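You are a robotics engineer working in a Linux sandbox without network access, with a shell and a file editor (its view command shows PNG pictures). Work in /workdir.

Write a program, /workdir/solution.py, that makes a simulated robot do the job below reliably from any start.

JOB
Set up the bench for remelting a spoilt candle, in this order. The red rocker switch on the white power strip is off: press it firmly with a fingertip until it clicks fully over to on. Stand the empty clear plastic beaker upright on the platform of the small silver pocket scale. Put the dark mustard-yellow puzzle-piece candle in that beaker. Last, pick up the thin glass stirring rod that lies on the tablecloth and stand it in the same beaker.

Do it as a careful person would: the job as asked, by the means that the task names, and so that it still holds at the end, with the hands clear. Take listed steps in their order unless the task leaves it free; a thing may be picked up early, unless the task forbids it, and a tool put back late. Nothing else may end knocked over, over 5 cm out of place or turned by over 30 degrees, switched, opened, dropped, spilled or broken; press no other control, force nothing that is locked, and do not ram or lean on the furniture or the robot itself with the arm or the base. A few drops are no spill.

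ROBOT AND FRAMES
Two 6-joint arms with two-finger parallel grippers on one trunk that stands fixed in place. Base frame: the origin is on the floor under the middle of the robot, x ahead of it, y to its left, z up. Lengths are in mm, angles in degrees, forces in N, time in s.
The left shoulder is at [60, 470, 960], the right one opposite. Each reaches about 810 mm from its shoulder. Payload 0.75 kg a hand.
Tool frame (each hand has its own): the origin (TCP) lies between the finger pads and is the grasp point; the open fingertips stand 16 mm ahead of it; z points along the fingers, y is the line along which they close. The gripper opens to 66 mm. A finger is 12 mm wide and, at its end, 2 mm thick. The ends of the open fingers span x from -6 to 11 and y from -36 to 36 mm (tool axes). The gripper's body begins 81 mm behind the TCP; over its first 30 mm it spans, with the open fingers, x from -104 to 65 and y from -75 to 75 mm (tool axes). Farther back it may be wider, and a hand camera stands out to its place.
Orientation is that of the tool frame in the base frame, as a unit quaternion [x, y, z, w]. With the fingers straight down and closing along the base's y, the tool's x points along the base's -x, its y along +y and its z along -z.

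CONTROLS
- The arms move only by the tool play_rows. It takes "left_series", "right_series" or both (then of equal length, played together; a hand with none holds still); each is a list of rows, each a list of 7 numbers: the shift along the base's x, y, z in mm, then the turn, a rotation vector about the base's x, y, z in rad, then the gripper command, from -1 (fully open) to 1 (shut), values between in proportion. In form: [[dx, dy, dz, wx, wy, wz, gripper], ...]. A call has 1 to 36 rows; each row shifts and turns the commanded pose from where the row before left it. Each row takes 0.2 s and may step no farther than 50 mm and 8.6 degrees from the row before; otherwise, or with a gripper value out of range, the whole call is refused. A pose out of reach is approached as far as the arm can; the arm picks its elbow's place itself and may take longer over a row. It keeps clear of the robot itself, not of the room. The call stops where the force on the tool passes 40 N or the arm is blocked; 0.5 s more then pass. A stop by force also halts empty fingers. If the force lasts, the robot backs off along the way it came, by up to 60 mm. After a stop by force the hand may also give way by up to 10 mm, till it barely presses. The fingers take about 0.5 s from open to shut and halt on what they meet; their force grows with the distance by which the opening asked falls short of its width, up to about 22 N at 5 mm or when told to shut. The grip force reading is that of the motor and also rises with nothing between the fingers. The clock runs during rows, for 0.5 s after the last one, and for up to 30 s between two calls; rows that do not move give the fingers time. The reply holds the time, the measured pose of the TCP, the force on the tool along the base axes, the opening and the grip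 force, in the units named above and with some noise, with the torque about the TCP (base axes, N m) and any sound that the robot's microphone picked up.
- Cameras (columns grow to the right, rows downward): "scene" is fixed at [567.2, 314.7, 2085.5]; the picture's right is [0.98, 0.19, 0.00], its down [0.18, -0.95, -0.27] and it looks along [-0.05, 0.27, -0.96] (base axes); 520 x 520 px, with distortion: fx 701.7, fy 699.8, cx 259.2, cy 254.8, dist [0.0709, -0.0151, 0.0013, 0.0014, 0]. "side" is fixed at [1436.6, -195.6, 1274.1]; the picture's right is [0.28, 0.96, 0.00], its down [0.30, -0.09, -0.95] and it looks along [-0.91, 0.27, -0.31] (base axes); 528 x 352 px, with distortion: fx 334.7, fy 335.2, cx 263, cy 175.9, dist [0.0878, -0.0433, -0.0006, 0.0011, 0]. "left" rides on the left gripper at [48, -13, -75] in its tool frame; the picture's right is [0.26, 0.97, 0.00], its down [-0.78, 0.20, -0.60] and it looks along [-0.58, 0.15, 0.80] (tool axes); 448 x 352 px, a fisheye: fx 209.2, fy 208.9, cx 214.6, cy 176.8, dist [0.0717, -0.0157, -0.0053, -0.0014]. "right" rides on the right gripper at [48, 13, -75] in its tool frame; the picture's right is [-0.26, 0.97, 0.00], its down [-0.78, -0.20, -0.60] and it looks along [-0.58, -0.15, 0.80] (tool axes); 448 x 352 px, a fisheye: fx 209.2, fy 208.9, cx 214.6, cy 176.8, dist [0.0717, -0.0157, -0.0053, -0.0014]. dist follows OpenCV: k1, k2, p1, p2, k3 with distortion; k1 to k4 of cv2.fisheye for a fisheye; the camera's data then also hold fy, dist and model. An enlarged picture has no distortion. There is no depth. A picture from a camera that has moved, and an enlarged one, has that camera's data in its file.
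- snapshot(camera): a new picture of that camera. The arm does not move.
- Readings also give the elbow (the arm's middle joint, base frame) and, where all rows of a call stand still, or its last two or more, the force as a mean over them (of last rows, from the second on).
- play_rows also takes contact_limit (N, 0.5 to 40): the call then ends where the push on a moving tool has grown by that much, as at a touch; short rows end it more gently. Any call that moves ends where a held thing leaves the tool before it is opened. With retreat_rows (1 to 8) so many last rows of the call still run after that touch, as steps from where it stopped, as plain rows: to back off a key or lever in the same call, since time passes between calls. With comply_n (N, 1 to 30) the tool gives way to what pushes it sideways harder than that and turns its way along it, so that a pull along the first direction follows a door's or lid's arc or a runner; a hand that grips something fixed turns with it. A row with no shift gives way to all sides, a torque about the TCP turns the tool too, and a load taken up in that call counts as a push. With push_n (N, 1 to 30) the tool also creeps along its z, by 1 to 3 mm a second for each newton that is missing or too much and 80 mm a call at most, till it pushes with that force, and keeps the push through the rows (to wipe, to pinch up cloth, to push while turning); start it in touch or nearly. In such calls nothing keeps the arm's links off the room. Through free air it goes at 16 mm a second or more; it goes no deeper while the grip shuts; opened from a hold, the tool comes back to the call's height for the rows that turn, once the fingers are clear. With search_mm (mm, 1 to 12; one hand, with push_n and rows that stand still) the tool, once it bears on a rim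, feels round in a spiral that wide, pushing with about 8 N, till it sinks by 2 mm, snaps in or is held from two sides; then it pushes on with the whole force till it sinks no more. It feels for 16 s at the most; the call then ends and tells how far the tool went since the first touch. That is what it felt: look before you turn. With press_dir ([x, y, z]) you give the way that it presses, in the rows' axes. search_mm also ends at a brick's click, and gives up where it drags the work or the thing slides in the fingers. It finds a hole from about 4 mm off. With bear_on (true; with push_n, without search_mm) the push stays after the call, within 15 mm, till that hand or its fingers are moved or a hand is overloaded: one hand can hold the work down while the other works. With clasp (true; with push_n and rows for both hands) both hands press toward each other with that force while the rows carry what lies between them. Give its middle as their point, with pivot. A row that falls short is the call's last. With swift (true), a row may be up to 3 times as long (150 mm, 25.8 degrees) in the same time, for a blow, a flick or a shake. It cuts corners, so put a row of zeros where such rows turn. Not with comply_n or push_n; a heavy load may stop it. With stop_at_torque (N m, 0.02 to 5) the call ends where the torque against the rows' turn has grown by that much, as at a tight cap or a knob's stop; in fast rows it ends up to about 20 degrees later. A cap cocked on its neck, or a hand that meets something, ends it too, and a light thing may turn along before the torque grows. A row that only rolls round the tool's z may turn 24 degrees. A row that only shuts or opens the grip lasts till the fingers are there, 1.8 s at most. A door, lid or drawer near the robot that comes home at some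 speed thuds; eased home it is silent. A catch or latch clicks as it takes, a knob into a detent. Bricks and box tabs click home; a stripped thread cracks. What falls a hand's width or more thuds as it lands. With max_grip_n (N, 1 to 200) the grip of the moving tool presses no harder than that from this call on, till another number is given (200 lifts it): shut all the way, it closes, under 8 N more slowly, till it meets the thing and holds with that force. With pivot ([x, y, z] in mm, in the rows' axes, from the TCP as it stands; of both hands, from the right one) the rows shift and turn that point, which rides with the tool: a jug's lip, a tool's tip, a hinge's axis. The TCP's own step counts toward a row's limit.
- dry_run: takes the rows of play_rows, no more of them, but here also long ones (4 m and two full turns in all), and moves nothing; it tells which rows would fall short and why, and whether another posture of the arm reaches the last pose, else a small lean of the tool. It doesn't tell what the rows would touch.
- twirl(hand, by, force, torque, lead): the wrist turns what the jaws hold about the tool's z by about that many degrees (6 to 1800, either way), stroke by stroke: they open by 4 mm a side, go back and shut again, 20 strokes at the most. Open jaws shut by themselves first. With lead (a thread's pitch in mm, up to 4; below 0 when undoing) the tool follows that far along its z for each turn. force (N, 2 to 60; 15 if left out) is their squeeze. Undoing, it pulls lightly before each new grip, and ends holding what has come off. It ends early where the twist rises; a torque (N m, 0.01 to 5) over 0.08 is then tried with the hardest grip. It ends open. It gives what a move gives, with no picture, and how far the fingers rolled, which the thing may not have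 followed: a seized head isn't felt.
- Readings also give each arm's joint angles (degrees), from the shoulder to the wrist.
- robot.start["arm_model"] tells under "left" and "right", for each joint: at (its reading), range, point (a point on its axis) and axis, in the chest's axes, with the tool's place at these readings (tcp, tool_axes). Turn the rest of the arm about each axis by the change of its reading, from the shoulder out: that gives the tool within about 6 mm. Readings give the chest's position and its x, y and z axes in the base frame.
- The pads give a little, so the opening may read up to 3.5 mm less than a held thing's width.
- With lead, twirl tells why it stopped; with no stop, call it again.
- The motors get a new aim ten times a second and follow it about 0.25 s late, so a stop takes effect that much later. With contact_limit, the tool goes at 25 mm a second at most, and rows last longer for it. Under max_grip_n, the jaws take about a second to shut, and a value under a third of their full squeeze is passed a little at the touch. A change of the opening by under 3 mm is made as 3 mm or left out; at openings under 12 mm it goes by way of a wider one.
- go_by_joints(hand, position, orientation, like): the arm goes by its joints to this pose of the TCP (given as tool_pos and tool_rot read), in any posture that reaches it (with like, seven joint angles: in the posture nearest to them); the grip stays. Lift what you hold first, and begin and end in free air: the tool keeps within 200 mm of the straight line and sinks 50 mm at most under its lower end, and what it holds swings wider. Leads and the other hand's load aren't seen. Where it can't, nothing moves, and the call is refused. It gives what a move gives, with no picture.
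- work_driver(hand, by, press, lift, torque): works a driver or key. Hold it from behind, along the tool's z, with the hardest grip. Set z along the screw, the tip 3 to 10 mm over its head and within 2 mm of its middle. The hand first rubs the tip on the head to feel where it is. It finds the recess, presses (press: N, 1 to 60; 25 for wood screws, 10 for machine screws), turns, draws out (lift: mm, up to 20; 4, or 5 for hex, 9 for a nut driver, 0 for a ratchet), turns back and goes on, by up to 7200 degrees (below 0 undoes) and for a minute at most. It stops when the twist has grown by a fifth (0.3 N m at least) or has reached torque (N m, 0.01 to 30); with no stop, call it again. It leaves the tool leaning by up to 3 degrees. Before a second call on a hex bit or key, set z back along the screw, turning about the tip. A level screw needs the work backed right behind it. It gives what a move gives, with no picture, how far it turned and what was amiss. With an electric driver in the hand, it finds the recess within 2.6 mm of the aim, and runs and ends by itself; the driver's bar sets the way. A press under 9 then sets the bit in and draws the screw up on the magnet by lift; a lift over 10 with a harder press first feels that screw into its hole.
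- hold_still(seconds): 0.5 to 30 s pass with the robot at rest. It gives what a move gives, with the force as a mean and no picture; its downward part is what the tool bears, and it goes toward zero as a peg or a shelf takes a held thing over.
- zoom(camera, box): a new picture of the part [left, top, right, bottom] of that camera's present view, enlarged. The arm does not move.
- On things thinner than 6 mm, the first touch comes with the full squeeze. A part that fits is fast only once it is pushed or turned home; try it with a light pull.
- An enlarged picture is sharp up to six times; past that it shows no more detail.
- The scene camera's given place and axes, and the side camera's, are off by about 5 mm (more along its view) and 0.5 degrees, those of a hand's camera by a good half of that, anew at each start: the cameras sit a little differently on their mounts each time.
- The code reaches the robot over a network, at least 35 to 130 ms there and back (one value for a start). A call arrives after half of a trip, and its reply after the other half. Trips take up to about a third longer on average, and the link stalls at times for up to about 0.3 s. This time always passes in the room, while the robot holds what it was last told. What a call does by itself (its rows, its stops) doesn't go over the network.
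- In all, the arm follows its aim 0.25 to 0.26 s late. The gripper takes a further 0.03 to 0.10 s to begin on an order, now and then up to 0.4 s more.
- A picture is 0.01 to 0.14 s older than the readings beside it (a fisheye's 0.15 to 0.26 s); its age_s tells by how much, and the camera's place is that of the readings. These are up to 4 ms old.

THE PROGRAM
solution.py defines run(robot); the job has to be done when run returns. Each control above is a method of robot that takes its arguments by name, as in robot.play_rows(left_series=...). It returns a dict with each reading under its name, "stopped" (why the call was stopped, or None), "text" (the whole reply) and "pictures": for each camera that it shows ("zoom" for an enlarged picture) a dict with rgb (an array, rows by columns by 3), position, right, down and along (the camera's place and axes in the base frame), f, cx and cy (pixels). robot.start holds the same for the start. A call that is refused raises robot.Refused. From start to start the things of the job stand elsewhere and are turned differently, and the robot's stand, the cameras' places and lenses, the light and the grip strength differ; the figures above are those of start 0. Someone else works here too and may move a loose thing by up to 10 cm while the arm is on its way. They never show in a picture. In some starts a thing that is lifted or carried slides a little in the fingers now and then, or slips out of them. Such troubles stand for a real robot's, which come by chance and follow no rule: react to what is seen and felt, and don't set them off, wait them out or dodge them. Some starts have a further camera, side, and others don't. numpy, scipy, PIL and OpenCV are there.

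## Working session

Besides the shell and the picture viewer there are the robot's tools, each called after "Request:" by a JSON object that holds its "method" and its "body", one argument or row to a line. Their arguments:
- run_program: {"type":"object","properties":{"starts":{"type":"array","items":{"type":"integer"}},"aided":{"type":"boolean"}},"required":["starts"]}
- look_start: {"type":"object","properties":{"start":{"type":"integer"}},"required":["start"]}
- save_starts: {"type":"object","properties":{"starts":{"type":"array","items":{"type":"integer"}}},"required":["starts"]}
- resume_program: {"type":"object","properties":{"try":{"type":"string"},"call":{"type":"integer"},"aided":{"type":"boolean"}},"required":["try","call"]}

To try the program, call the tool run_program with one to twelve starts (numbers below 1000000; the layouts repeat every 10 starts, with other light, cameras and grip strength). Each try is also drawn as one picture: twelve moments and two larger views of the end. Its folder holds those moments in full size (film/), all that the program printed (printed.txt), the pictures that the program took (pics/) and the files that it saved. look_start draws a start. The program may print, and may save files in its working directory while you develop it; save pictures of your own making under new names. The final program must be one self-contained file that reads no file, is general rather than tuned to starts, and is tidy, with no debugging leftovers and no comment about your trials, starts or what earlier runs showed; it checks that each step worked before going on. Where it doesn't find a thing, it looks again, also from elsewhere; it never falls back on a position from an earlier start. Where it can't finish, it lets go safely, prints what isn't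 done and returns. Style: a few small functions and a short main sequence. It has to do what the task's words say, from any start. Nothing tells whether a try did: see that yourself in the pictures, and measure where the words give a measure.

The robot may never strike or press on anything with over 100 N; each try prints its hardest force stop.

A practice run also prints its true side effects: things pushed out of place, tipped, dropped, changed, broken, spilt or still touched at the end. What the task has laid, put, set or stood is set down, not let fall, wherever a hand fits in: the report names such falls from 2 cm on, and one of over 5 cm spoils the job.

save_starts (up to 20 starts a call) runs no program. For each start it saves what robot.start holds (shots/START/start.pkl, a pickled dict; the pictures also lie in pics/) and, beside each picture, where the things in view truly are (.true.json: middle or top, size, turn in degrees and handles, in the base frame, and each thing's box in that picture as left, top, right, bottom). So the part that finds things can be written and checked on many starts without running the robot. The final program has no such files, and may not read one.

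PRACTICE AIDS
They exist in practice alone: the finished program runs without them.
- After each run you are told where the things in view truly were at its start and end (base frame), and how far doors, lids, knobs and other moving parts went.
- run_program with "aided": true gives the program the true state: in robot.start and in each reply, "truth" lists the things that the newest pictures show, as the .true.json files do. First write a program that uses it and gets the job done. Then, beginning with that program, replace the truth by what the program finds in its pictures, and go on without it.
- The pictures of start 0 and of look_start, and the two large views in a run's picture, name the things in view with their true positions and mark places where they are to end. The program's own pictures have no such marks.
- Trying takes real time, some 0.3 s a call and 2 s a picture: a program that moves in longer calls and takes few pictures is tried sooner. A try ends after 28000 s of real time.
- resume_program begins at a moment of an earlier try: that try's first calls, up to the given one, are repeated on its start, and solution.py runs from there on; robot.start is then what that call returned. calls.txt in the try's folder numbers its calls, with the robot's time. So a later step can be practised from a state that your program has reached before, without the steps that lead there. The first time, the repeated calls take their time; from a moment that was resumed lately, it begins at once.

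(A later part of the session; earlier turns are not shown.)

View /workdir/pics/m0.png

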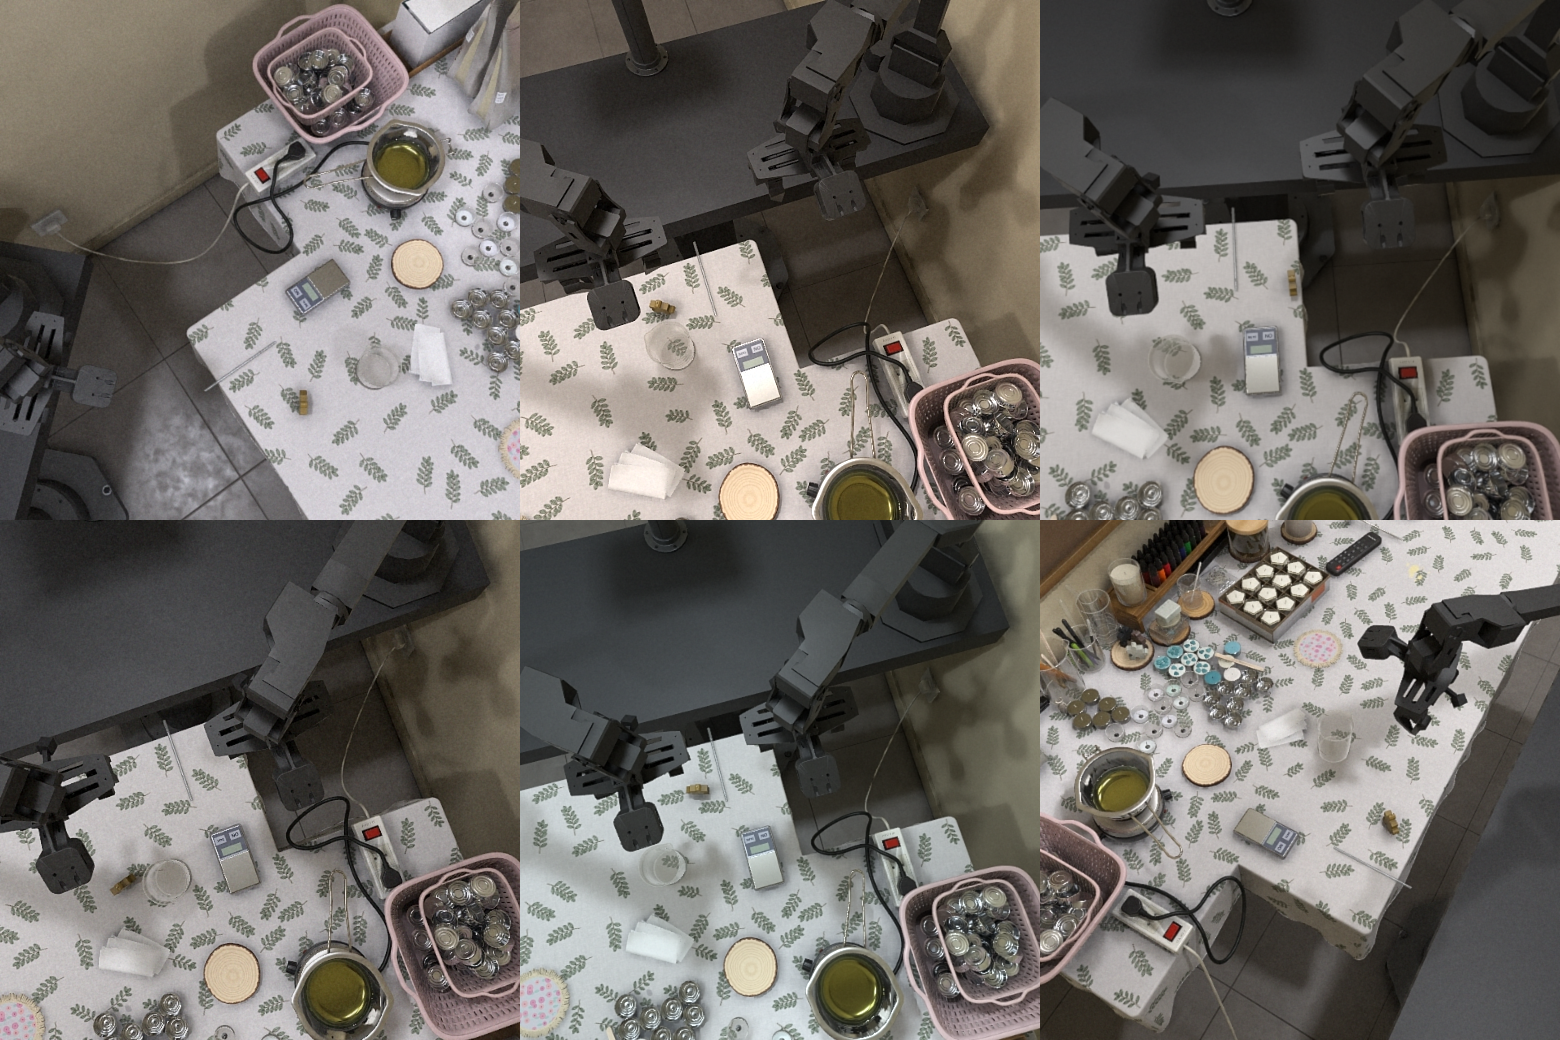

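View /workdir/pics/m6.png

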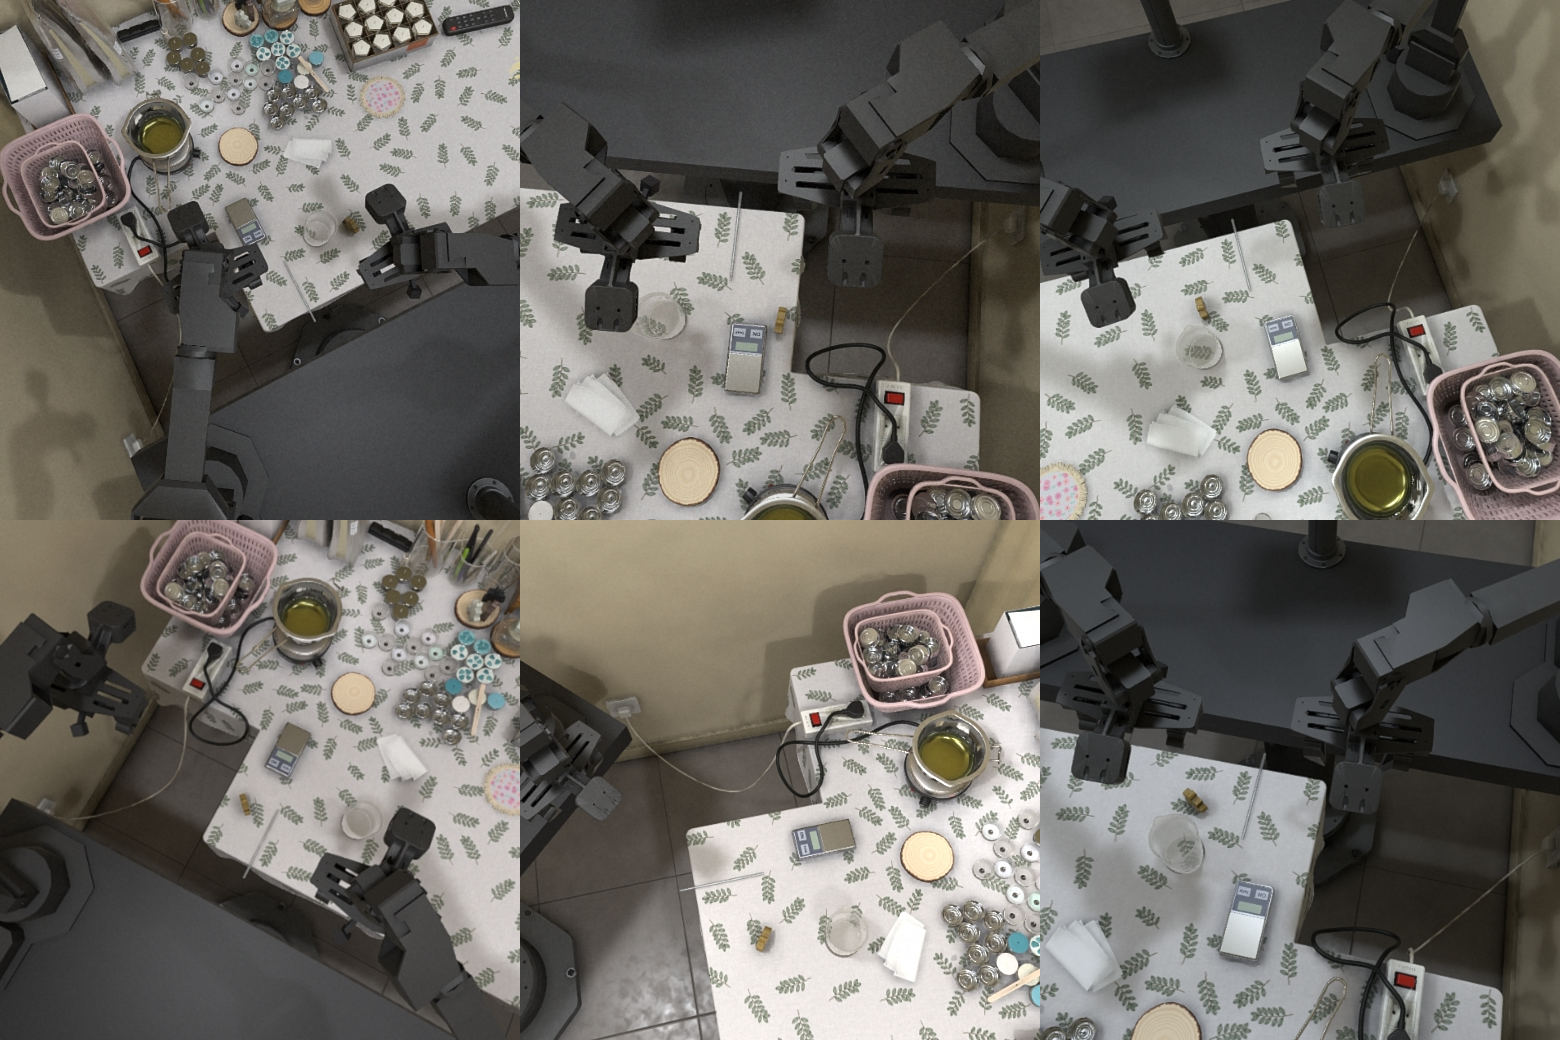

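```bash
cd /workdir; cat > t2.py <<'E'
import pickle,json,numpy as np,cv2
for s in range(20):
    d=pickle.load(open(f'shots/{s}/start.pkl','rb'))
    t={x['name']:x for x in json.load(open(f'shots/{s}/pics/000_scene.true.json'))['things']}
    g=lambda n:(t[n].get('centre') or t[n].get('top'))[:2]+[t[n].get('yaw')] if n in t else None
    print(s,'side' in d['pictures'],'sw',g('power strip switch'),'bk',g('plastic beaker'),'pl',g('scale platform'),'cd',g('puzzle piece candle'),'rod',g('glass stirring rod'), d['arm_model']['left']['point'][1], round(d['pictures']['left']['f']))
E
python3 t2.py
```

```text
0 True sw [464.0, 836.0, None] bk [734.0, 498.0, -144.0] pl [625.0, 653.0, -45.0] cd [616.0, 418.0, 100.0] rod [491.0, 463.0, -45.0] [60.0, 470.0, 0.0] 209
1 True sw [519.0, 263.0, None] bk [398.0, -105.0, -34.0] pl [504.0, 20.0, -90.0] cd [312.0, -108.0, 60.0] rod [275.0, -20.0, -90.0] [60.0, 470.0, 0.0] 209
2 True sw [519.0, 263.0, None] bk [473.0, -116.0, 112.0] pl [504.0, 20.0, -90.0] cd [352.0, 81.0, 2.0] rod [275.0, -20.0, -90.0] [60.0, 470.0, 0.0] 209
3 True sw [519.0, 263.0, None] bk [474.0, -96.0, -159.0] pl [504.0, 20.0, -90.0] cd [454.0, -178.0, 109.0] rod [275.0, -20.0, -90.0] [60.0, 470.0, 0.0] 209
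4 True sw [519.0, 263.0, None] bk [450.0, -156.0, -129.0] pl [504.0, 20.0, -90.0] cd [319.0, -70.0, -105.0] rod [275.0, -20.0, -90.0] [60.0, 470.0, 0.0] 209
5 True sw [569.0, 413.0, None] bk [509.0, -64.0, -18.0] pl [554.0, 170.0, -90.0] cd [330.0, 39.0, 142.0] rod [325.0, 130.0, -90.0] [60.0, 470.0, 0.0] 209
6 True sw [569.0, 413.0, None] bk [429.0, 30.0, -148.0] pl [554.0, 170.0, -90.0] cd [407.0, -51.0, -165.0] rod [325.0, 130.0, -90.0] [60.0, 470.0, 0.0] 209
7 True sw [519.0, 313.0, None] bk [430.0, -68.0, 41.0] pl [504.0, 70.0, -90.0] cd [413.0, 121.0, 175.0] rod [275.0, 30.0, -90.0] [60.0, 470.0, 0.0] 209
8 True sw [519.0, 313.0, None] bk [447.0, -80.0, -80.0] pl [504.0, 70.0, -90.0] cd [364.0, -68.0, -173.0] rod [275.0, 30.0, -90.0] [60.0, 470.0, 0.0] 209
9 True sw [569.0, 413.0, None] bk [451.0, -29.0, -170.0] pl [554.0, 170.0, -90.0] cd [379.0, 196.0, -137.0] rod [325.0, 130.0, -90.0] [60.0, 470.0, 0.0] 209
10 True sw [464.0, 836.0, None] bk [734.0, 498.0, -144.0] pl [625.0, 653.0, -45.0] cd [616.0, 418.0, 100.0] rod [491.0, 463.0, -45.0] [60.0, 470.0, 0.0] 209
11 True sw [519.0, 263.0, None] bk [398.0, -105.0, -34.0] pl [504.0, 20.0, -90.0] cd [312.0, -108.0, 60.0] rod [275.0, -20.0, -90.0] [60.0, 470.0, 0.0] 209
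12 True sw [519.0, 263.0, None] bk [473.0, -116.0, 112.0] pl [504.0, 20.0, -90.0] cd [352.0, 81.0, 2.0] rod [275.0, -20.0, -90.0] [60.0, 470.0, 0.0] 209
13 True sw [519.0, 263.0, None] bk [474.0, -96.0, -159.0] pl [504.0, 20.0, -90.0] cd [454.0, -178.0, 109.0] rod [275.0, -20.0, -90.0] [60.0, 470.0, 0.0] 209
14 True sw [519.0, 263.0, None] bk [450.0, -156.0, -129.0] pl [504.0, 20.0, -90.0] cd [319.0, -70.0, -105.0] rod [275.0, -20.0, -90.0] [60.0, 470.0, 0.0] 209
15 True sw [569.0, 413.0, None] bk [509.0, -64.0, -18.0] pl [554.0, 170.0, -90.0] cd [330.0, 39.0, 142.0] rod [325.0, 130.0, -90.0] [60.0, 470.0, 0.0] 209
16 True sw [569.0, 413.0, None] bk [429.0, 30.0, -148.0] pl [554.0, 170.0, -90.0] cd [407.0, -51.0, -165.0] rod [325.0, 130.0, -90.0] [60.0, 470.0, 0.0] 209
17 True sw [519.0, 313.0, None] bk [430.0, -68.0, 41.0] pl [504.0, 70.0, -90.0] cd [413.0, 121.0, 175.0] rod [275.0, 30.0, -90.0] [60.0, 470.0, 0.0] 209
18 True sw [519.0, 313.0, None] bk [447.0, -80.0, -80.0] pl [504.0, 70.0, -90.0] cd [364.0, -68.0, -173.0] rod [275.0, 30.0, -90.0] [60.0, 470.0, 0.0] 209
19 True sw [569.0, 413.0, None] bk [451.0, -29.0, -170.0] pl [554.0, 170.0, -90.0] cd [379.0, 196.0, -137.0] rod [325.0, 130.0, -90.0] [60.0, 470.0, 0.0] 209
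```

Request:
{"method": "look_start", "body": {
  "start": 3
}}

```text
time: 0.0
left_tool_pos: [329.2, 130.6, 1036.3]
left_tool_rot: [0.001, 1.0, 0.005, -0.004]
left_contact_force: [0.7, 0.6, -0.1]
left_torque: [0.02, -0.04, -0.01]
left_grip_width: 66.1
left_finger_force: 0.1
left_joint angles: [51.6, 15.2, 0.0, 74.4, 0.0, 91.2, 51.5]
left_elbow: [144.0, 363.0, 1233.9]
right_tool_pos: [326.7, -136.1, 1036.9]
right_tool_rot: [0.0, 1.0, -0.004, -0.003]
right_contact_force: [0.3, -1.0, -0.1]
right_torque: [-0.04, 0.01, 0.02]
right_grip_width: 66.1
right_finger_force: 0.1
right_joint angles: [51.4, 13.9, 0.0, 76.2, 0.0, 90.6, 51.3]
right_elbow: [141.0, -369.1, 1237.1]
chest position: [-0.1, 0.1, 959.8]
chest axes: [[1.0, 0.0, 0.0], [0.0, 1.0, 0.0], [0.0, 0.0, 1.0]]
pictures: runs/002_start3/pics/000_scene.png, runs/002_start3/pics/000_right.png, runs/002_start3/pics/000_left.png, runs/002_start3/pics/000_side.png
```

```bash
cd /workdir; python3 -c "
import cv2,numpy as np
r=lambda c:cv2.imread(f'runs/002_start3/pics/000_{c}.png')
a=np.zeros((704,976,3),np.uint8)
a[:352,:448]=r('left');a[352:,:448]=r('right');a[:352,448:]=r('side')
a[352:,448:]=cv2.imread('shots/5/pics/000_side.png')
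cv2.imwrite('pics/a.png',cv2.resize(a,None,fx=1.5,fy=1.5,interpolation=cv2.INTER_CUBIC))"; cat shots/3/pics/000_side.true.json | python3 -c "
import json,sys
for x in json.load(sys.stdin)['things']: print(x['name'],x.get('centre'),x.get('size'),x.get('foot_top_z'))" | grep -v tealight
```

```text
power strip switch [519.0, 263.0, 790.0] None None
plastic beaker [474.0, -96.0, 805.0] [73.0, 71.0, 91.0] [760.0, 851.0]
scale platform None [52.0, 58.0] None
puzzle piece candle [454.0, -178.0, 782.0] [44.0, 13.0, 44.0] [760.0, 804.0]
glass stirring rod [275.0, -20.0, 762.0] [5.0, 5.0, 160.0] [760.0, 765.0]
wax beaker None [46.0, 46.0] None
scale power key [440.0, 34.0, 775.0] None None
tare key [440.0, 6.0, 775.0] None None
pocket scale [480.0, 20.0, 768.0] [62.0, 116.0, 17.0] [760.0, 777.0]
hot plate cord [538.0, 207.0, 749.0] None None
paper tissue [573.0, -187.0, 762.0] None None
paper tissue [574.0, -202.0, 765.0] None None
power strip [563.0, 263.0, 774.0] [52.0, 140.0, 28.0] [760.0, 788.0]
paper tissue [581.0, -213.0, 767.0] None None
hot plate plug [600.0, 263.0, 790.0] [32.0, 33.0, 36.0] [772.0, 808.0]
```

View /workdir/pics/a.png

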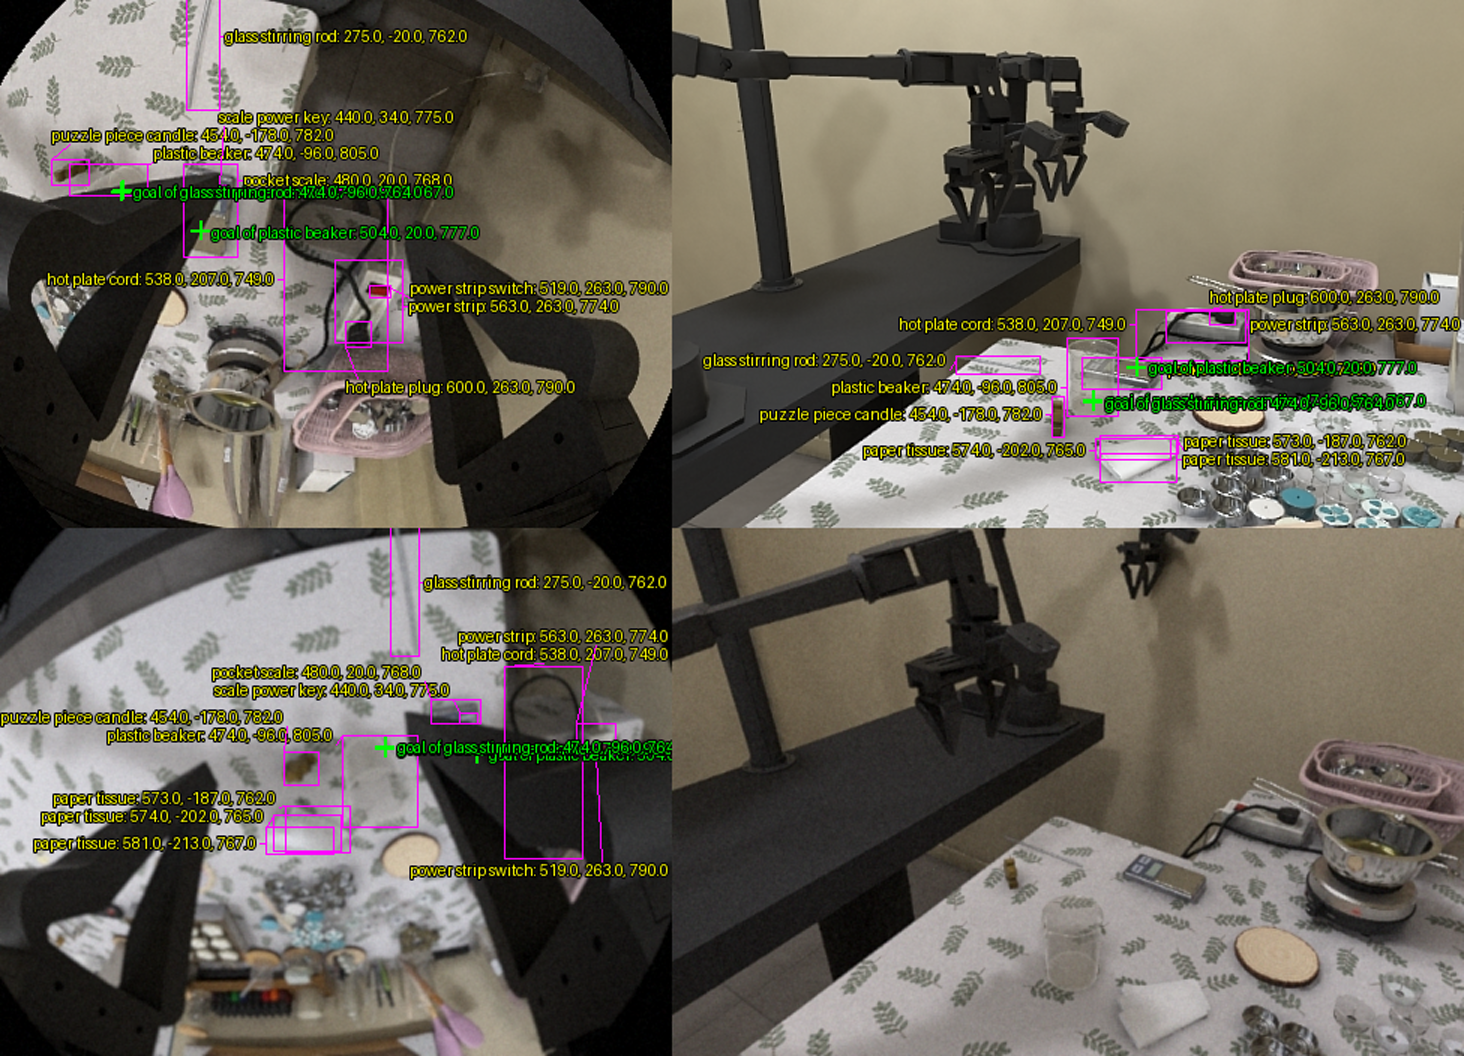

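```bash
cd /workdir; cat > solution.py <<'E'
import numpy as np, cv2, pickle, time
def run(robot):
    T={x['name']:x for x in robot.start['truth']} if isinstance(robot.start['truth'],list) else robot.start['truth']
    print(type(robot.start['truth']), str(robot.start['truth'])[:1500])
    for cam in ('scene','side'):
        r=robot.snapshot(camera=cam)
        tr=r['truth']
        for x in tr:
            if x['name'] in('power strip switch','plastic beaker','puzzle piece candle','glass stirring rod','pocket scale') and 'box' in x:
                l,t,rr,b=x['box']; cx,cy=(l+rr)/2,(t+b)/2; h=max(rr-l,b-t,50)/2+10
                try:
                    z=robot.zoom(camera=cam,box=[int(cx-h),int(cy-h),int(cx+h),int(cy+h)])
                except Exception as e:
                    print(e); continue
                p=z['pictures']['zoom']
                print(cam,x['name'],x['box'],{k:(v if k!='rgb' else v.shape) for k,v in p.items()}, z.get('time'))
    r=robot.play_rows(left_series=[[0,0,0,0,0,0,1]]*4)
    print(r['text']); print(list(r['pictures']), list(r))
    robot.snapshot(camera='left')
    robot.zoom(camera='side',box=[130,30,330,180])
    r=robot.dry_run(left_series=[[175,-110,-200,0,0,0,1]])
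    print(r)
E
```

```text
(no output)
```

Request:
{"method": "run_program", "body": {
  "starts": [3],
  "aided": true
}}

```text
start 3: the program ran to its end; ended at 2 s after 6 calls; force stops 0; side effects: none; picture: runs/003_start3/film.png
truly, at the start (base frame, mm): power strip switch middle [519.0, 263.0, 790.0], turned to -12.0 degrees (shut -12.0, open 12.0); plastic beaker middle [474.0, -96.0, 805.0], turned -159.0 degrees; scale platform top [504.0, 20.0, 777.0], turned -90.0 degrees; puzzle piece candle middle [454.0, -178.0, 782.0], turned 109.0 degrees; glass stirring rod middle [275.0, -20.0, 762.0], turned -90.0 degrees; wax beaker top [474.0, -96.0, 764.0], turned -159.0 degrees; scale power key middle [440.0, 34.0, 775.0], slid to -0.0 (shut 0.0, open 2.0); tare key middle [440.0, 6.0, 775.0], slid to -0.0 (shut 0.0, open 2.0); pocket scale middle [480.0, 20.0, 768.0], turned -90.0 degrees; hot plate cord middle [538.0, 207.0, 749.0]; paper tissue middle [573.0, -187.0, 762.0], its own corners [[595.0, -142.0, 760.0], [591.0, -141.0, 761.0], [590.0, -141.0, 761.0], [594.0, -143.0, 762.0]], 29% lying open; paper tissue middle [574.0, -202.0, 765.0], its own corners [[588.0, -154.0, 762.0], [584.0, -153.0, 762.0], [584.0, -154.0, 763.0], [588.0, -155.0, 764.0]], 28% lying open; power strip middle [563.0, 263.0, 774.0], turned -90.0 degrees; paper tissue middle [581.0, -213.0, 767.0], its own corners [[585.0, -164.0, 766.0], [581.0, -164.0, 766.0], [581.0, -164.0, 767.0], [585.0, -164.0, 767.0]], 29% lying open; hot plate plug middle [600.0, 263.0, 790.0], turned -90.0 degrees; empty tealight tin middle [663.0, 302.0, 847.0], turned -74.0 degrees
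truly, at the end (base frame, mm): power strip switch middle [519.0, 263.0, 790.0], turned to -12.0 degrees (shut -12.0, open 12.0); plastic beaker middle [474.0, -96.0, 805.0], turned -159.0 degrees; scale platform top [504.0, 20.0, 777.0], turned -90.0 degrees; puzzle piece candle middle [454.0, -178.0, 782.0], turned 109.0 degrees; glass stirring rod middle [275.0, -20.0, 762.0], turned -90.0 degrees; wax beaker top [474.0, -96.0, 764.0], turned -159.0 degrees; scale power key middle [440.0, 34.0, 775.0], slid to -0.0 (shut 0.0, open 2.0); tare key middle [440.0, 6.0, 775.0], slid to -0.0 (shut 0.0, open 2.0); pocket scale middle [480.0, 20.0, 768.0], turned -90.0 degrees; hot plate cord middle [538.0, 207.0, 749.0]; paper tissue middle [573.0, -187.0, 762.0], its own corners [[595.0, -142.0, 760.0], [591.0, -141.0, 761.0], [590.0, -141.0, 761.0], [594.0, -143.0, 762.0]], 29% lying open; paper tissue middle [574.0, -202.0, 765.0], its own corners [[588.0, -154.0, 762.0], [584.0, -153.0, 762.0], [584.0, -154.0, 763.0], [588.0, -155.0, 764.0]], 28% lying open; power strip middle [563.0, 263.0, 774.0], turned -90.0 degrees; paper tissue middle [581.0, -213.0, 767.0], its own corners [[585.0, -164.0, 766.0], [581.0, -164.0, 766.0], [581.0, -164.0, 767.0], [585.0, -164.0, 767.0]], 29% lying open; hot plate plug middle [600.0, 263.0, 790.0], turned -90.0 degrees; empty tealight tin middle [663.0, 302.0, 847.0], turned -74.0 degrees
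truly, parts that move: power strip switch turns from -12 (shut) to 12 (open) degrees: -12 at the start, -12 to -12 on the way, -12 at the end; scale power key slides from 0 (shut) to 2 (open) mm: -0 at the start, -0 to -0 on the way, -0 at the end; tare key slides from 0 (shut) to 2 (open) mm: -0 at the start, -0 to -0 on the way, -0 at the end
ze': [52.0, 58.0], 'yaw': -90.0}, {'name': 'puzzle piece candle', 'centre': [454.0, -178.0, 782.0], 'size': [44.0, 13.0, 44.0], 'yaw': 109.0, 'tilt': 0, 'foot_top_z': [760.0, 804.0]}, {'name': 'glass stirring rod', 'centre': [275.0, -20.0, 762.0], 'size': [5.0, 5.0, 160.0], 'yaw': -90.0, 'tilt': 90, 'foot_top_z': [760.0, 765.0]}, {'name': 'wax beaker', 'top': [474.0, -96.0, 764.0], 'size': [46.0, 46.0], 'yaw': -159.0}, {'name': 'scale power key', 'centre': [440.0, 34.0, 775.0], 'handles': [[440.0, 34.0, 776.0]], 'moves': 'slides', 'axis': [0.0, 0.0, -1.0], 'now': -0.0, 'shut_open': [0.0, 2.0]}, {'name': 'tare key', 'centre': [440.0, 6.0, 775.0], 'handles': [[440.0, 6.0, 776.0]], 'moves': 'slides', 'axis': [0.0, 0.0, -1.0], 'now': -0.0, 'shut_open': [0.0, 2.0]}, {'name': 'pocket scale', 'centre': [480.0, 20.0, 768.0], 'size': [62.0, 116.0, 17.0], 'yaw': -90.0, 'tilt': 0, 'foot_top_z': [760.0, 777.0]}, {'name': 'hot plate cord', 'centre': [538.0, 207.0, 749.0], 'corners': [[742.0, 179.0, 778.0], [709.0, 227.0, 768.0], [441.0, 253.0, 684.0], [471.0, 126.0, 733.0]], 'top_z': 803.0}, {'name': 'paper tissue', 'centre': [573.0, -187.0, 762.0], 'corners': [[623.0, -174.0, 761.0], [591.0, -141.0, 761.0], [524.0, -205.0, 760.0], [552.0, -237.0, 761.0]], 'top_z': 773.0, 'own_corners': [[595.0, -142.0, 760.0], [591.0, -141.0, 761.0], [590.0, -141.0, 761.0], [594.0, -143.0, 762.0]], 'lies_open': 0.29}, {'name': 'paper tissue', 'centre': [574.0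, -202.0, 765.0], 'corners': [[621.0, -181.0, 761.0], [584.0, -153.0, 762.0], [529.0, -227.0, 766.0], [561.0, -254.0, 760.0]], 'top_z': 779.0, 'own_corners': [[588.0, -154.0, 762.0], [584.0, -153.0, 762.0], [584.0, -154.0, 763.0], [588.0, -155.0, 764.0]], 'lies_open': 0.28}, {'name': 'power strip', 'centre': [563.0, 263.0, 774.0], 'size': [52.0, 140.0, 28.0], 'yaw': -90.0, 'tilt': 0, 'foot_top_z': [760.0, 788.0]}, {'name': 'paper tissue', 'centre': [581.0, -213.0, 767.0], 'corners': [[623.0, -183.0, 763.0], [581.0, -164.0, 766.0], [542.0, -247.0, 769.0], [578.0, -267.0, 760.0]], 'top_z': 781.0, 'own_corners': [[585.0, -164.0, 766.0], [581.0, -164.0, 766.0], [581.0, -164.0, 767.0], [585.0, -164.0, 767.0]], 'lies_open': 0.29}, {'name': 'hot plate plug', 'centre': [600.0, 263.0, 790.0], 'size': [32.0, 33.0, 36.0], 'yaw': -90.0, 'tilt': 0, 'foot_top_z': [772.0, 808.0]}, {'name': 'empty tealight tin', 'centre': [663.0, 302.0, 847.0], 'size': [38.0, 38.0, 14.0], 'yaw': -74.0, 'tilt': 130, 'foot_top_z': [827.0, 866.0]}], 'pictures': {}}
```

```bash
cd /workdir; ls -R runs/003_start3; cut -c1-700 runs/003_start3/printed.txt; cat runs/003_start3/calls.txt | cut -c1-200
```

```text
runs/003_start3:
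calls.txt
film
film.png
pics
printed.txt
solution.py

runs/003_start3/film:
00_0s.png
01_0s.png
02_0s.png
03_0s.png
04_0s.png
05_0s.png
06_0s.png
07_0s.png
08_0s.png
09_2s.png
10_2s.png
11_2s.png

runs/003_start3/pics:
000_left.json
000_left.png
000_right.json
000_right.png
000_scene.json
000_scene.png
000_side.json
000_side.png
001_scene.json
001_scene.png
002_side.json
002_side.png
004_left.json
004_left.png
005_zoom.json
005_zoom.png
<class 'list'> [{'name': 'power strip switch', 'centre': [519.0, 263.0, 790.0], 'handles': [[519.0, 264.0, 793.0]], 'moves': 'turns', 'axis': [1.0, 0.0, 0.0], 'pivot': [519.0, 263.0, 788.0], 'now': -12.0, 'shut_open': [-12.0, 12.0]}, {'name': 'plastic beaker', 'centre': [474.0, -96.0, 805.0], 'size': [73.0, 71.0, 91.0], 'yaw': -159.0, 'tilt': 0, 'foot_top_z': [760.0, 851.0]}, {'name': 'scale platform', 'top': [504.0, 20.0, 777.0], 'size': [52.0, 58.0], 'yaw': -90.0}, {'name': 'puzzle piece candle', 'centre': [454.0, -178.0, 782.0], 'size': [44.0, 13.0, 44.0], 'yaw': 109.0, 'tilt': 0, 'foot_top_z': [760.0, 804.0]}, {'name': 'glass stirring rod', 'centre': [275.0, -20.0, 762.0], 'size': [5.0, 
time: 2.1
left_tool_pos: [329.2, 130.5, 1036.5]
left_tool_rot: [0.001, 1.0, 0.005, -0.004]
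left_contact_force: [-2.8, 3.7, -3.0]
left_mean force: [-2.98, 3.84, -3.69]
left_torque: [-0.34, -0.18, -0.02]
left_grip_width: 0.0
left_finger_force: 18.6
left_joint angles: [51.6, 15.2, 0.0, 74.4, 0.0, 91.2, 51.5]
left_elbow: [145.0, 362.9, 1234.1]
right_tool_pos: [326.8, -136.2, 1036.9]
right_tool_rot: [-0.001, 1.0, -0.005, -0.003]
right_contact_force: [0.3, -0.8, -0.2]
right_mean force: [-0.01, -0.96, -0.41]
right_torque: [0.12, 0.03, 0.01]
right_grip_width: 66.1
right_finger_force: 0.0
right_joint angles: [51.4, 13.9, 0.0, 76.2, 0.0, 90.6, 51.3]
right_elbow: [141.0, -369.1, 1237.1]
left joints allow a turn about the tool's z of: [220.0, -120.0]
chest position: [-0.1, 0.1, 959.8]
chest axes: [[1.0, 0.0, 0.0], [0.0, 1.0, 0.0], [0.0, 0.0, 1.0]]
[] ['stopped', 'text', 'time', 'left_tool_pos', 'left_tool_rot', 'left_contact_force', 'left_mean force', 'left_torque', 'left_grip_width', 'left_finger_force', 'left_joint angles', 'left_elbow', 'right_tool_pos', 'right_tool_rot', 'right_contact_force', 'right_mean force', 'right_torque', 'right_grip_width', 'right_finger_force', 'right_joint angles', 'right_elbow', "left joints allow a turn about the tool's z of", 'chest position', 'chest axes', 'truth', 'pictures']
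{'stopped': None, 'text': 'left hand would fall short: row 1 (row 1: the arm is stretched; short by 47.0 mm and 0.0 degrees; no clear posture reaches the last pose from here; it does with the tool turned by [-21.0, -21.0, 0.0] degrees about the base axes)', 'left hand would fall short': 'row 1 (row 1: the arm is stretched; short by 47.0 mm and 0.0 degrees; no clear posture reaches the last pose from here; it does with the tool turned by [-21.0, -21.0, 0.0] degrees about the base axes)', 'truth': [{'name': 'power strip switch', 'centre': [519.0, 263.0, 790.0], 'handles': [[519.0, 264.0, 793.0]], 'moves': 'turns', 'axis': [1.0, 0.0, 0.0], 'pivot': [519.0, 263.0, 788.0], 'now': -12.0, 'shut_ope
1 0.1 s snapshot
2 0.2 s snapshot
3 2.1 s play_rows
4 2.2 s snapshot
5 2.3 s zoom
6 2.4 s dry_run
```

```bash
cd /workdir; cat runs/003_start3/pics/005_zoom.json; cat > solution.py <<'E'
import numpy as np, cv2, pickle, time
def proj(p,X):
    d=np.array(X,float)-p['position']; return p['cx']+p['f']*(d@p['right'])/(d@p['along']), p['cy']+p['f']*(d@p['down'])/(d@p['along'])
def run(robot):
    T={x['name']:x for x in robot.start['truth']}
    for cam in ('scene','side'):
        for n in ('power strip switch','plastic beaker','puzzle piece candle','glass stirring rod','pocket scale'):
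            cx,cy=proj(robot.start['pictures'][cam],T[n]['centre']); h=45
            try:
                z=robot.zoom(camera=cam,box=[int(cx-h),int(cy-h),int(cx+h),int(cy+h)])
            except Exception as e:
                print(e); continue
            p=z['pictures']['zoom']
            print(cam,n,{k:(v if k!='rgb' else v.shape) for k,v in p.items()}, z.get('time'))
    z=robot.zoom(camera='left',box=[100,50,350,300])
    p=z['pictures']['zoom'];print({k:(v if k!='rgb' else v.shape) for k,v in p.items()}, z.get('time'))
    z=robot.zoom(camera='left',box=[0,0,448,352])
    p=z['pictures']['zoom'];print({k:(v if k!='rgb' else v.shape) for k,v in p.items()}, z.get('time'))
    z=robot.zoom(camera='scene',box=[0,0,520,520])
    p=z['pictures']['zoom'];print({k:(v if k!='rgb' else v.shape) for k,v in p.items()}, z.get('time'))
    z=robot.zoom(camera='scene',box=[100,300,300,400])
    p=z['pictures']['zoom'];print({k:(v if k!='rgb' else v.shape) for k,v in p.items()}, z.get('time'))
E
```

```text
{"position": [801.4, -974.6, 1243.2], "right": [0.9213, 0.3889, 0.0], "down": [0.1066, -0.2525, -0.9617], "along": [-0.374, 0.886, -0.274], "f": 1106.6, "cx": 341.9, "cy": 344.3, "age_s": 0.022}
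```

Request:
{"method": "run_program", "body": {
  "starts": [3],
  "aided": true
}}

```text
start 3: the program ran to its end; ended at 2 s after 14 calls; force stops 0; side effects: none; picture: runs/004_start3/film.png
truly, at the start (base frame, mm): power strip switch middle [519.0, 263.0, 790.0], turned to -12.0 degrees (shut -12.0, open 12.0); plastic beaker middle [474.0, -96.0, 805.0], turned -159.0 degrees; scale platform top [504.0, 20.0, 777.0], turned -90.0 degrees; puzzle piece candle middle [454.0, -178.0, 782.0], turned 109.0 degrees; glass stirring rod middle [275.0, -20.0, 762.0], turned -90.0 degrees; wax beaker top [474.0, -96.0, 764.0], turned -159.0 degrees; scale power key middle [440.0, 34.0, 775.0], slid to -0.0 (shut 0.0, open 2.0); tare key middle [440.0, 6.0, 775.0], slid to -0.0 (shut 0.0, open 2.0); pocket scale middle [480.0, 20.0, 768.0], turned -90.0 degrees; hot plate cord middle [538.0, 207.0, 749.0]; paper tissue middle [573.0, -187.0, 762.0], its own corners [[595.0, -142.0, 760.0], [591.0, -141.0, 761.0], [590.0, -141.0, 761.0], [594.0, -143.0, 762.0]], 29% lying open; paper tissue middle [574.0, -202.0, 765.0], its own corners [[588.0, -154.0, 762.0], [584.0, -153.0, 762.0], [584.0, -154.0, 763.0], [588.0, -155.0, 764.0]], 28% lying open; power strip middle [563.0, 263.0, 774.0], turned -90.0 degrees; paper tissue middle [581.0, -213.0, 767.0], its own corners [[585.0, -164.0, 766.0], [581.0, -164.0, 766.0], [581.0, -164.0, 767.0], [585.0, -164.0, 767.0]], 29% lying open; hot plate plug middle [600.0, 263.0, 790.0], turned -90.0 degrees; empty tealight tin middle [663.0, 302.0, 847.0], turned -74.0 degrees
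truly, at the end (base frame, mm): power strip switch middle [519.0, 263.0, 790.0], turned to -12.0 degrees (shut -12.0, open 12.0); plastic beaker middle [474.0, -96.0, 805.0], turned -159.0 degrees; scale platform top [504.0, 20.0, 777.0], turned -90.0 degrees; puzzle piece candle middle [454.0, -178.0, 782.0], turned 109.0 degrees; glass stirring rod middle [275.0, -20.0, 762.0], turned -90.0 degrees; wax beaker top [474.0, -96.0, 764.0], turned -159.0 degrees; scale power key middle [440.0, 34.0, 775.0], slid to -0.0 (shut 0.0, open 2.0); tare key middle [440.0, 6.0, 775.0], slid to -0.0 (shut 0.0, open 2.0); pocket scale middle [480.0, 20.0, 768.0], turned -90.0 degrees; hot plate cord middle [538.0, 207.0, 749.0]; paper tissue middle [573.0, -187.0, 762.0], its own corners [[595.0, -142.0, 760.0], [591.0, -141.0, 761.0], [590.0, -141.0, 761.0], [594.0, -143.0, 762.0]], 29% lying open; paper tissue middle [574.0, -202.0, 765.0], its own corners [[588.0, -154.0, 762.0], [584.0, -153.0, 762.0], [584.0, -154.0, 763.0], [588.0, -155.0, 764.0]], 28% lying open; power strip middle [563.0, 263.0, 774.0], turned -90.0 degrees; paper tissue middle [581.0, -213.0, 767.0], its own corners [[585.0, -164.0, 766.0], [581.0, -164.0, 766.0], [581.0, -164.0, 767.0], [585.0, -164.0, 767.0]], 29% lying open; hot plate plug middle [600.0, 263.0, 790.0], turned -90.0 degrees; empty tealight tin middle [663.0, 302.0, 847.0], turned -74.0 degrees
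truly, parts that move: power strip switch turns from -12 (shut) to 12 (open) degrees: -12 at the start, -12 to -12 on the way, -12 at the end; scale power key slides from 0 (shut) to 2 (open) mm: -0 at the start, -0 to -0 on the way, -0 at the end; tare key slides from 0 (shut) to 2 (open) mm: -0 at the start, -0 to -0 on the way, -0 at the end
107.2, 'cx': 388.1, 'cy': -208.7, 'age_s': 0.027, 'rgb': (520, 520, 3)} None
side power strip switch {'position': array([ 801.4, -974.6, 1243.2]), 'right': array([0.9213, 0.3889, 0.    ]), 'down': array([ 0.1066, -0.2525, -0.9617]), 'along': array([-0.374,  0.886, -0.274]), 'f': 1832.9, 'cx': -38.5, 'cy': 50.7, 'age_s': 0.029, 'rgb': (354, 528, 3)} None
side plastic beaker {'position': array([ 801.4, -974.6, 1243.2]), 'right': array([0.9213, 0.3889, 0.    ]), 'down': array([ 0.1066, -0.2525, -0.9617]), 'along': array([-0.374,  0.886, -0.274]), 'f': 1839.4, 'cx': 192.8, 'cy': -115.0, 'age_s': 0.016, 'rgb': (354, 528, 3)} None
side puzzle piece candle {'position': array([ 801.4, -974.6, 1243.2]), 'right': array([0.9213, 0.3889, 0.    ]), 'down': array([ 0.1066, -0.2525, -0.9617]), 'along': array([-0.374,  0.886, -0.274]), 'f': 1847.7, 'cx': 283.8, 'cy': -210.9, 'age_s': 0.036, 'rgb': (354, 528, 3)} None
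side glass stirring rod {'position': array([ 801.4, -974.6, 1243.2]), 'right': array([0.9213, 0.3889, 0.    ]), 'down': array([ 0.1066, -0.2525, -0.9617]), 'along': array([-0.374,  0.886, -0.274]), 'f': 1837.8, 'cx': 441.8, 'cy': -79.5, 'age_s': 0.022, 'rgb': (354, 528, 3)} None
side pocket scale {'position': array([ 801.4, -974.6, 1243.2]), 'right': array([0.9213, 0.3889, 0.    ]), 'down': array([ 0.1066, -0.2525, -0.9617]), 'along': array([-0.374,  0.886, -0.274]), 'f': 1837.8, 'cx': 117.8, 'cy': -99.1, 'age_s': 0.042, 'rgb': (354, 528, 3)} None
{'position': array([ 282.1,  118. , 1109.7]), 'right': array([-0.2549,  0.9669,  0.0118]), 'down': array([0.7797, 0.1983, 0.5941]), 'along': array([ 0.572 ,  0.1606, -0.8043]), 'f': 291.8, 'cx': 200.5, 'cy': 227.9, 'age_s': 0.222, 'rgb': (448, 448, 3)} None
{'position': array([ 282.1,  118. , 1109.7]), 'right': array([-0.2549,  0.9669,  0.0118]), 'down': array([0.7797, 0.1983, 0.5941]), 'along': array([ 0.572 ,  0.1606, -0.8043]), 'f': 104.4, 'cx': 223.8, 'cy': 223.8, 'age_s': 0.208, 'rgb': (448, 448, 3)} None
{'position': array([ 458. ,   70.6, 1758.5]), 'right': array([0.3495, 0.9369, 0.    ]), 'down': array([ 0.931 , -0.3473, -0.1128]), 'along': array([-0.1057,  0.0394, -0.9936]), 'f': 544.2, 'cx': 259.6, 'cy': 255.3, 'age_s': 0.03, 'rgb': (520, 520, 3)} None
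{'position': array([ 458. ,   70.6, 1758.5]), 'right': array([0.3495, 0.9369, 0.    ]), 'down': array([ 0.931 , -0.3473, -0.1128]), 'along': array([-0.1057,  0.0394, -0.9936]), 'f': 1404.1, 'cx': 413.4, 'cy': 12.2, 'age_s': 0.017, 'rgb': (520, 520, 3)} None
```

```bash
cd /workdir; cat > mont.py <<'E'
import cv2,numpy as np,sys
def mont(files,out,cols=3,w=520):
    ims=[]
    for f in files:
        im=cv2.imread(f) if isinstance(f,str) else f
        s=w/im.shape[1]; im=cv2.resize(im,(w,int(round(im.shape[0]*s))),interpolation=cv2.INTER_CUBIC if s>1 else cv2.INTER_AREA)
        if isinstance(f,str): cv2.putText(im,'/'.join(f.split('/')[-3::2])[:-4],(3,12),0,0.4,(0,255,255),1)
        ims.append(im)
    rows=[]
    for i in range(0,len(ims),cols):
        r=ims[i:i+cols]; h=max(x.shape[0] for x in r)
        a=np.zeros((h,w*cols,3),np.uint8)
        for j,x in enumerate(r): a[:x.shape[0],j*w:(j+1)*w]=x
        rows.append(a)
    cv2.imwrite(out,np.vstack(rows))
if __name__=='__main__':
    mont(sys.argv[3:],'pics/a.png',int(sys.argv[1]),int(sys.argv[2]))
E
python3 mont.py 4 450 runs/004_start3/pics/0{01,02,03,04,05,11,12,14,06,07,08,10}_zoom.png
```

```text
(no output)
```

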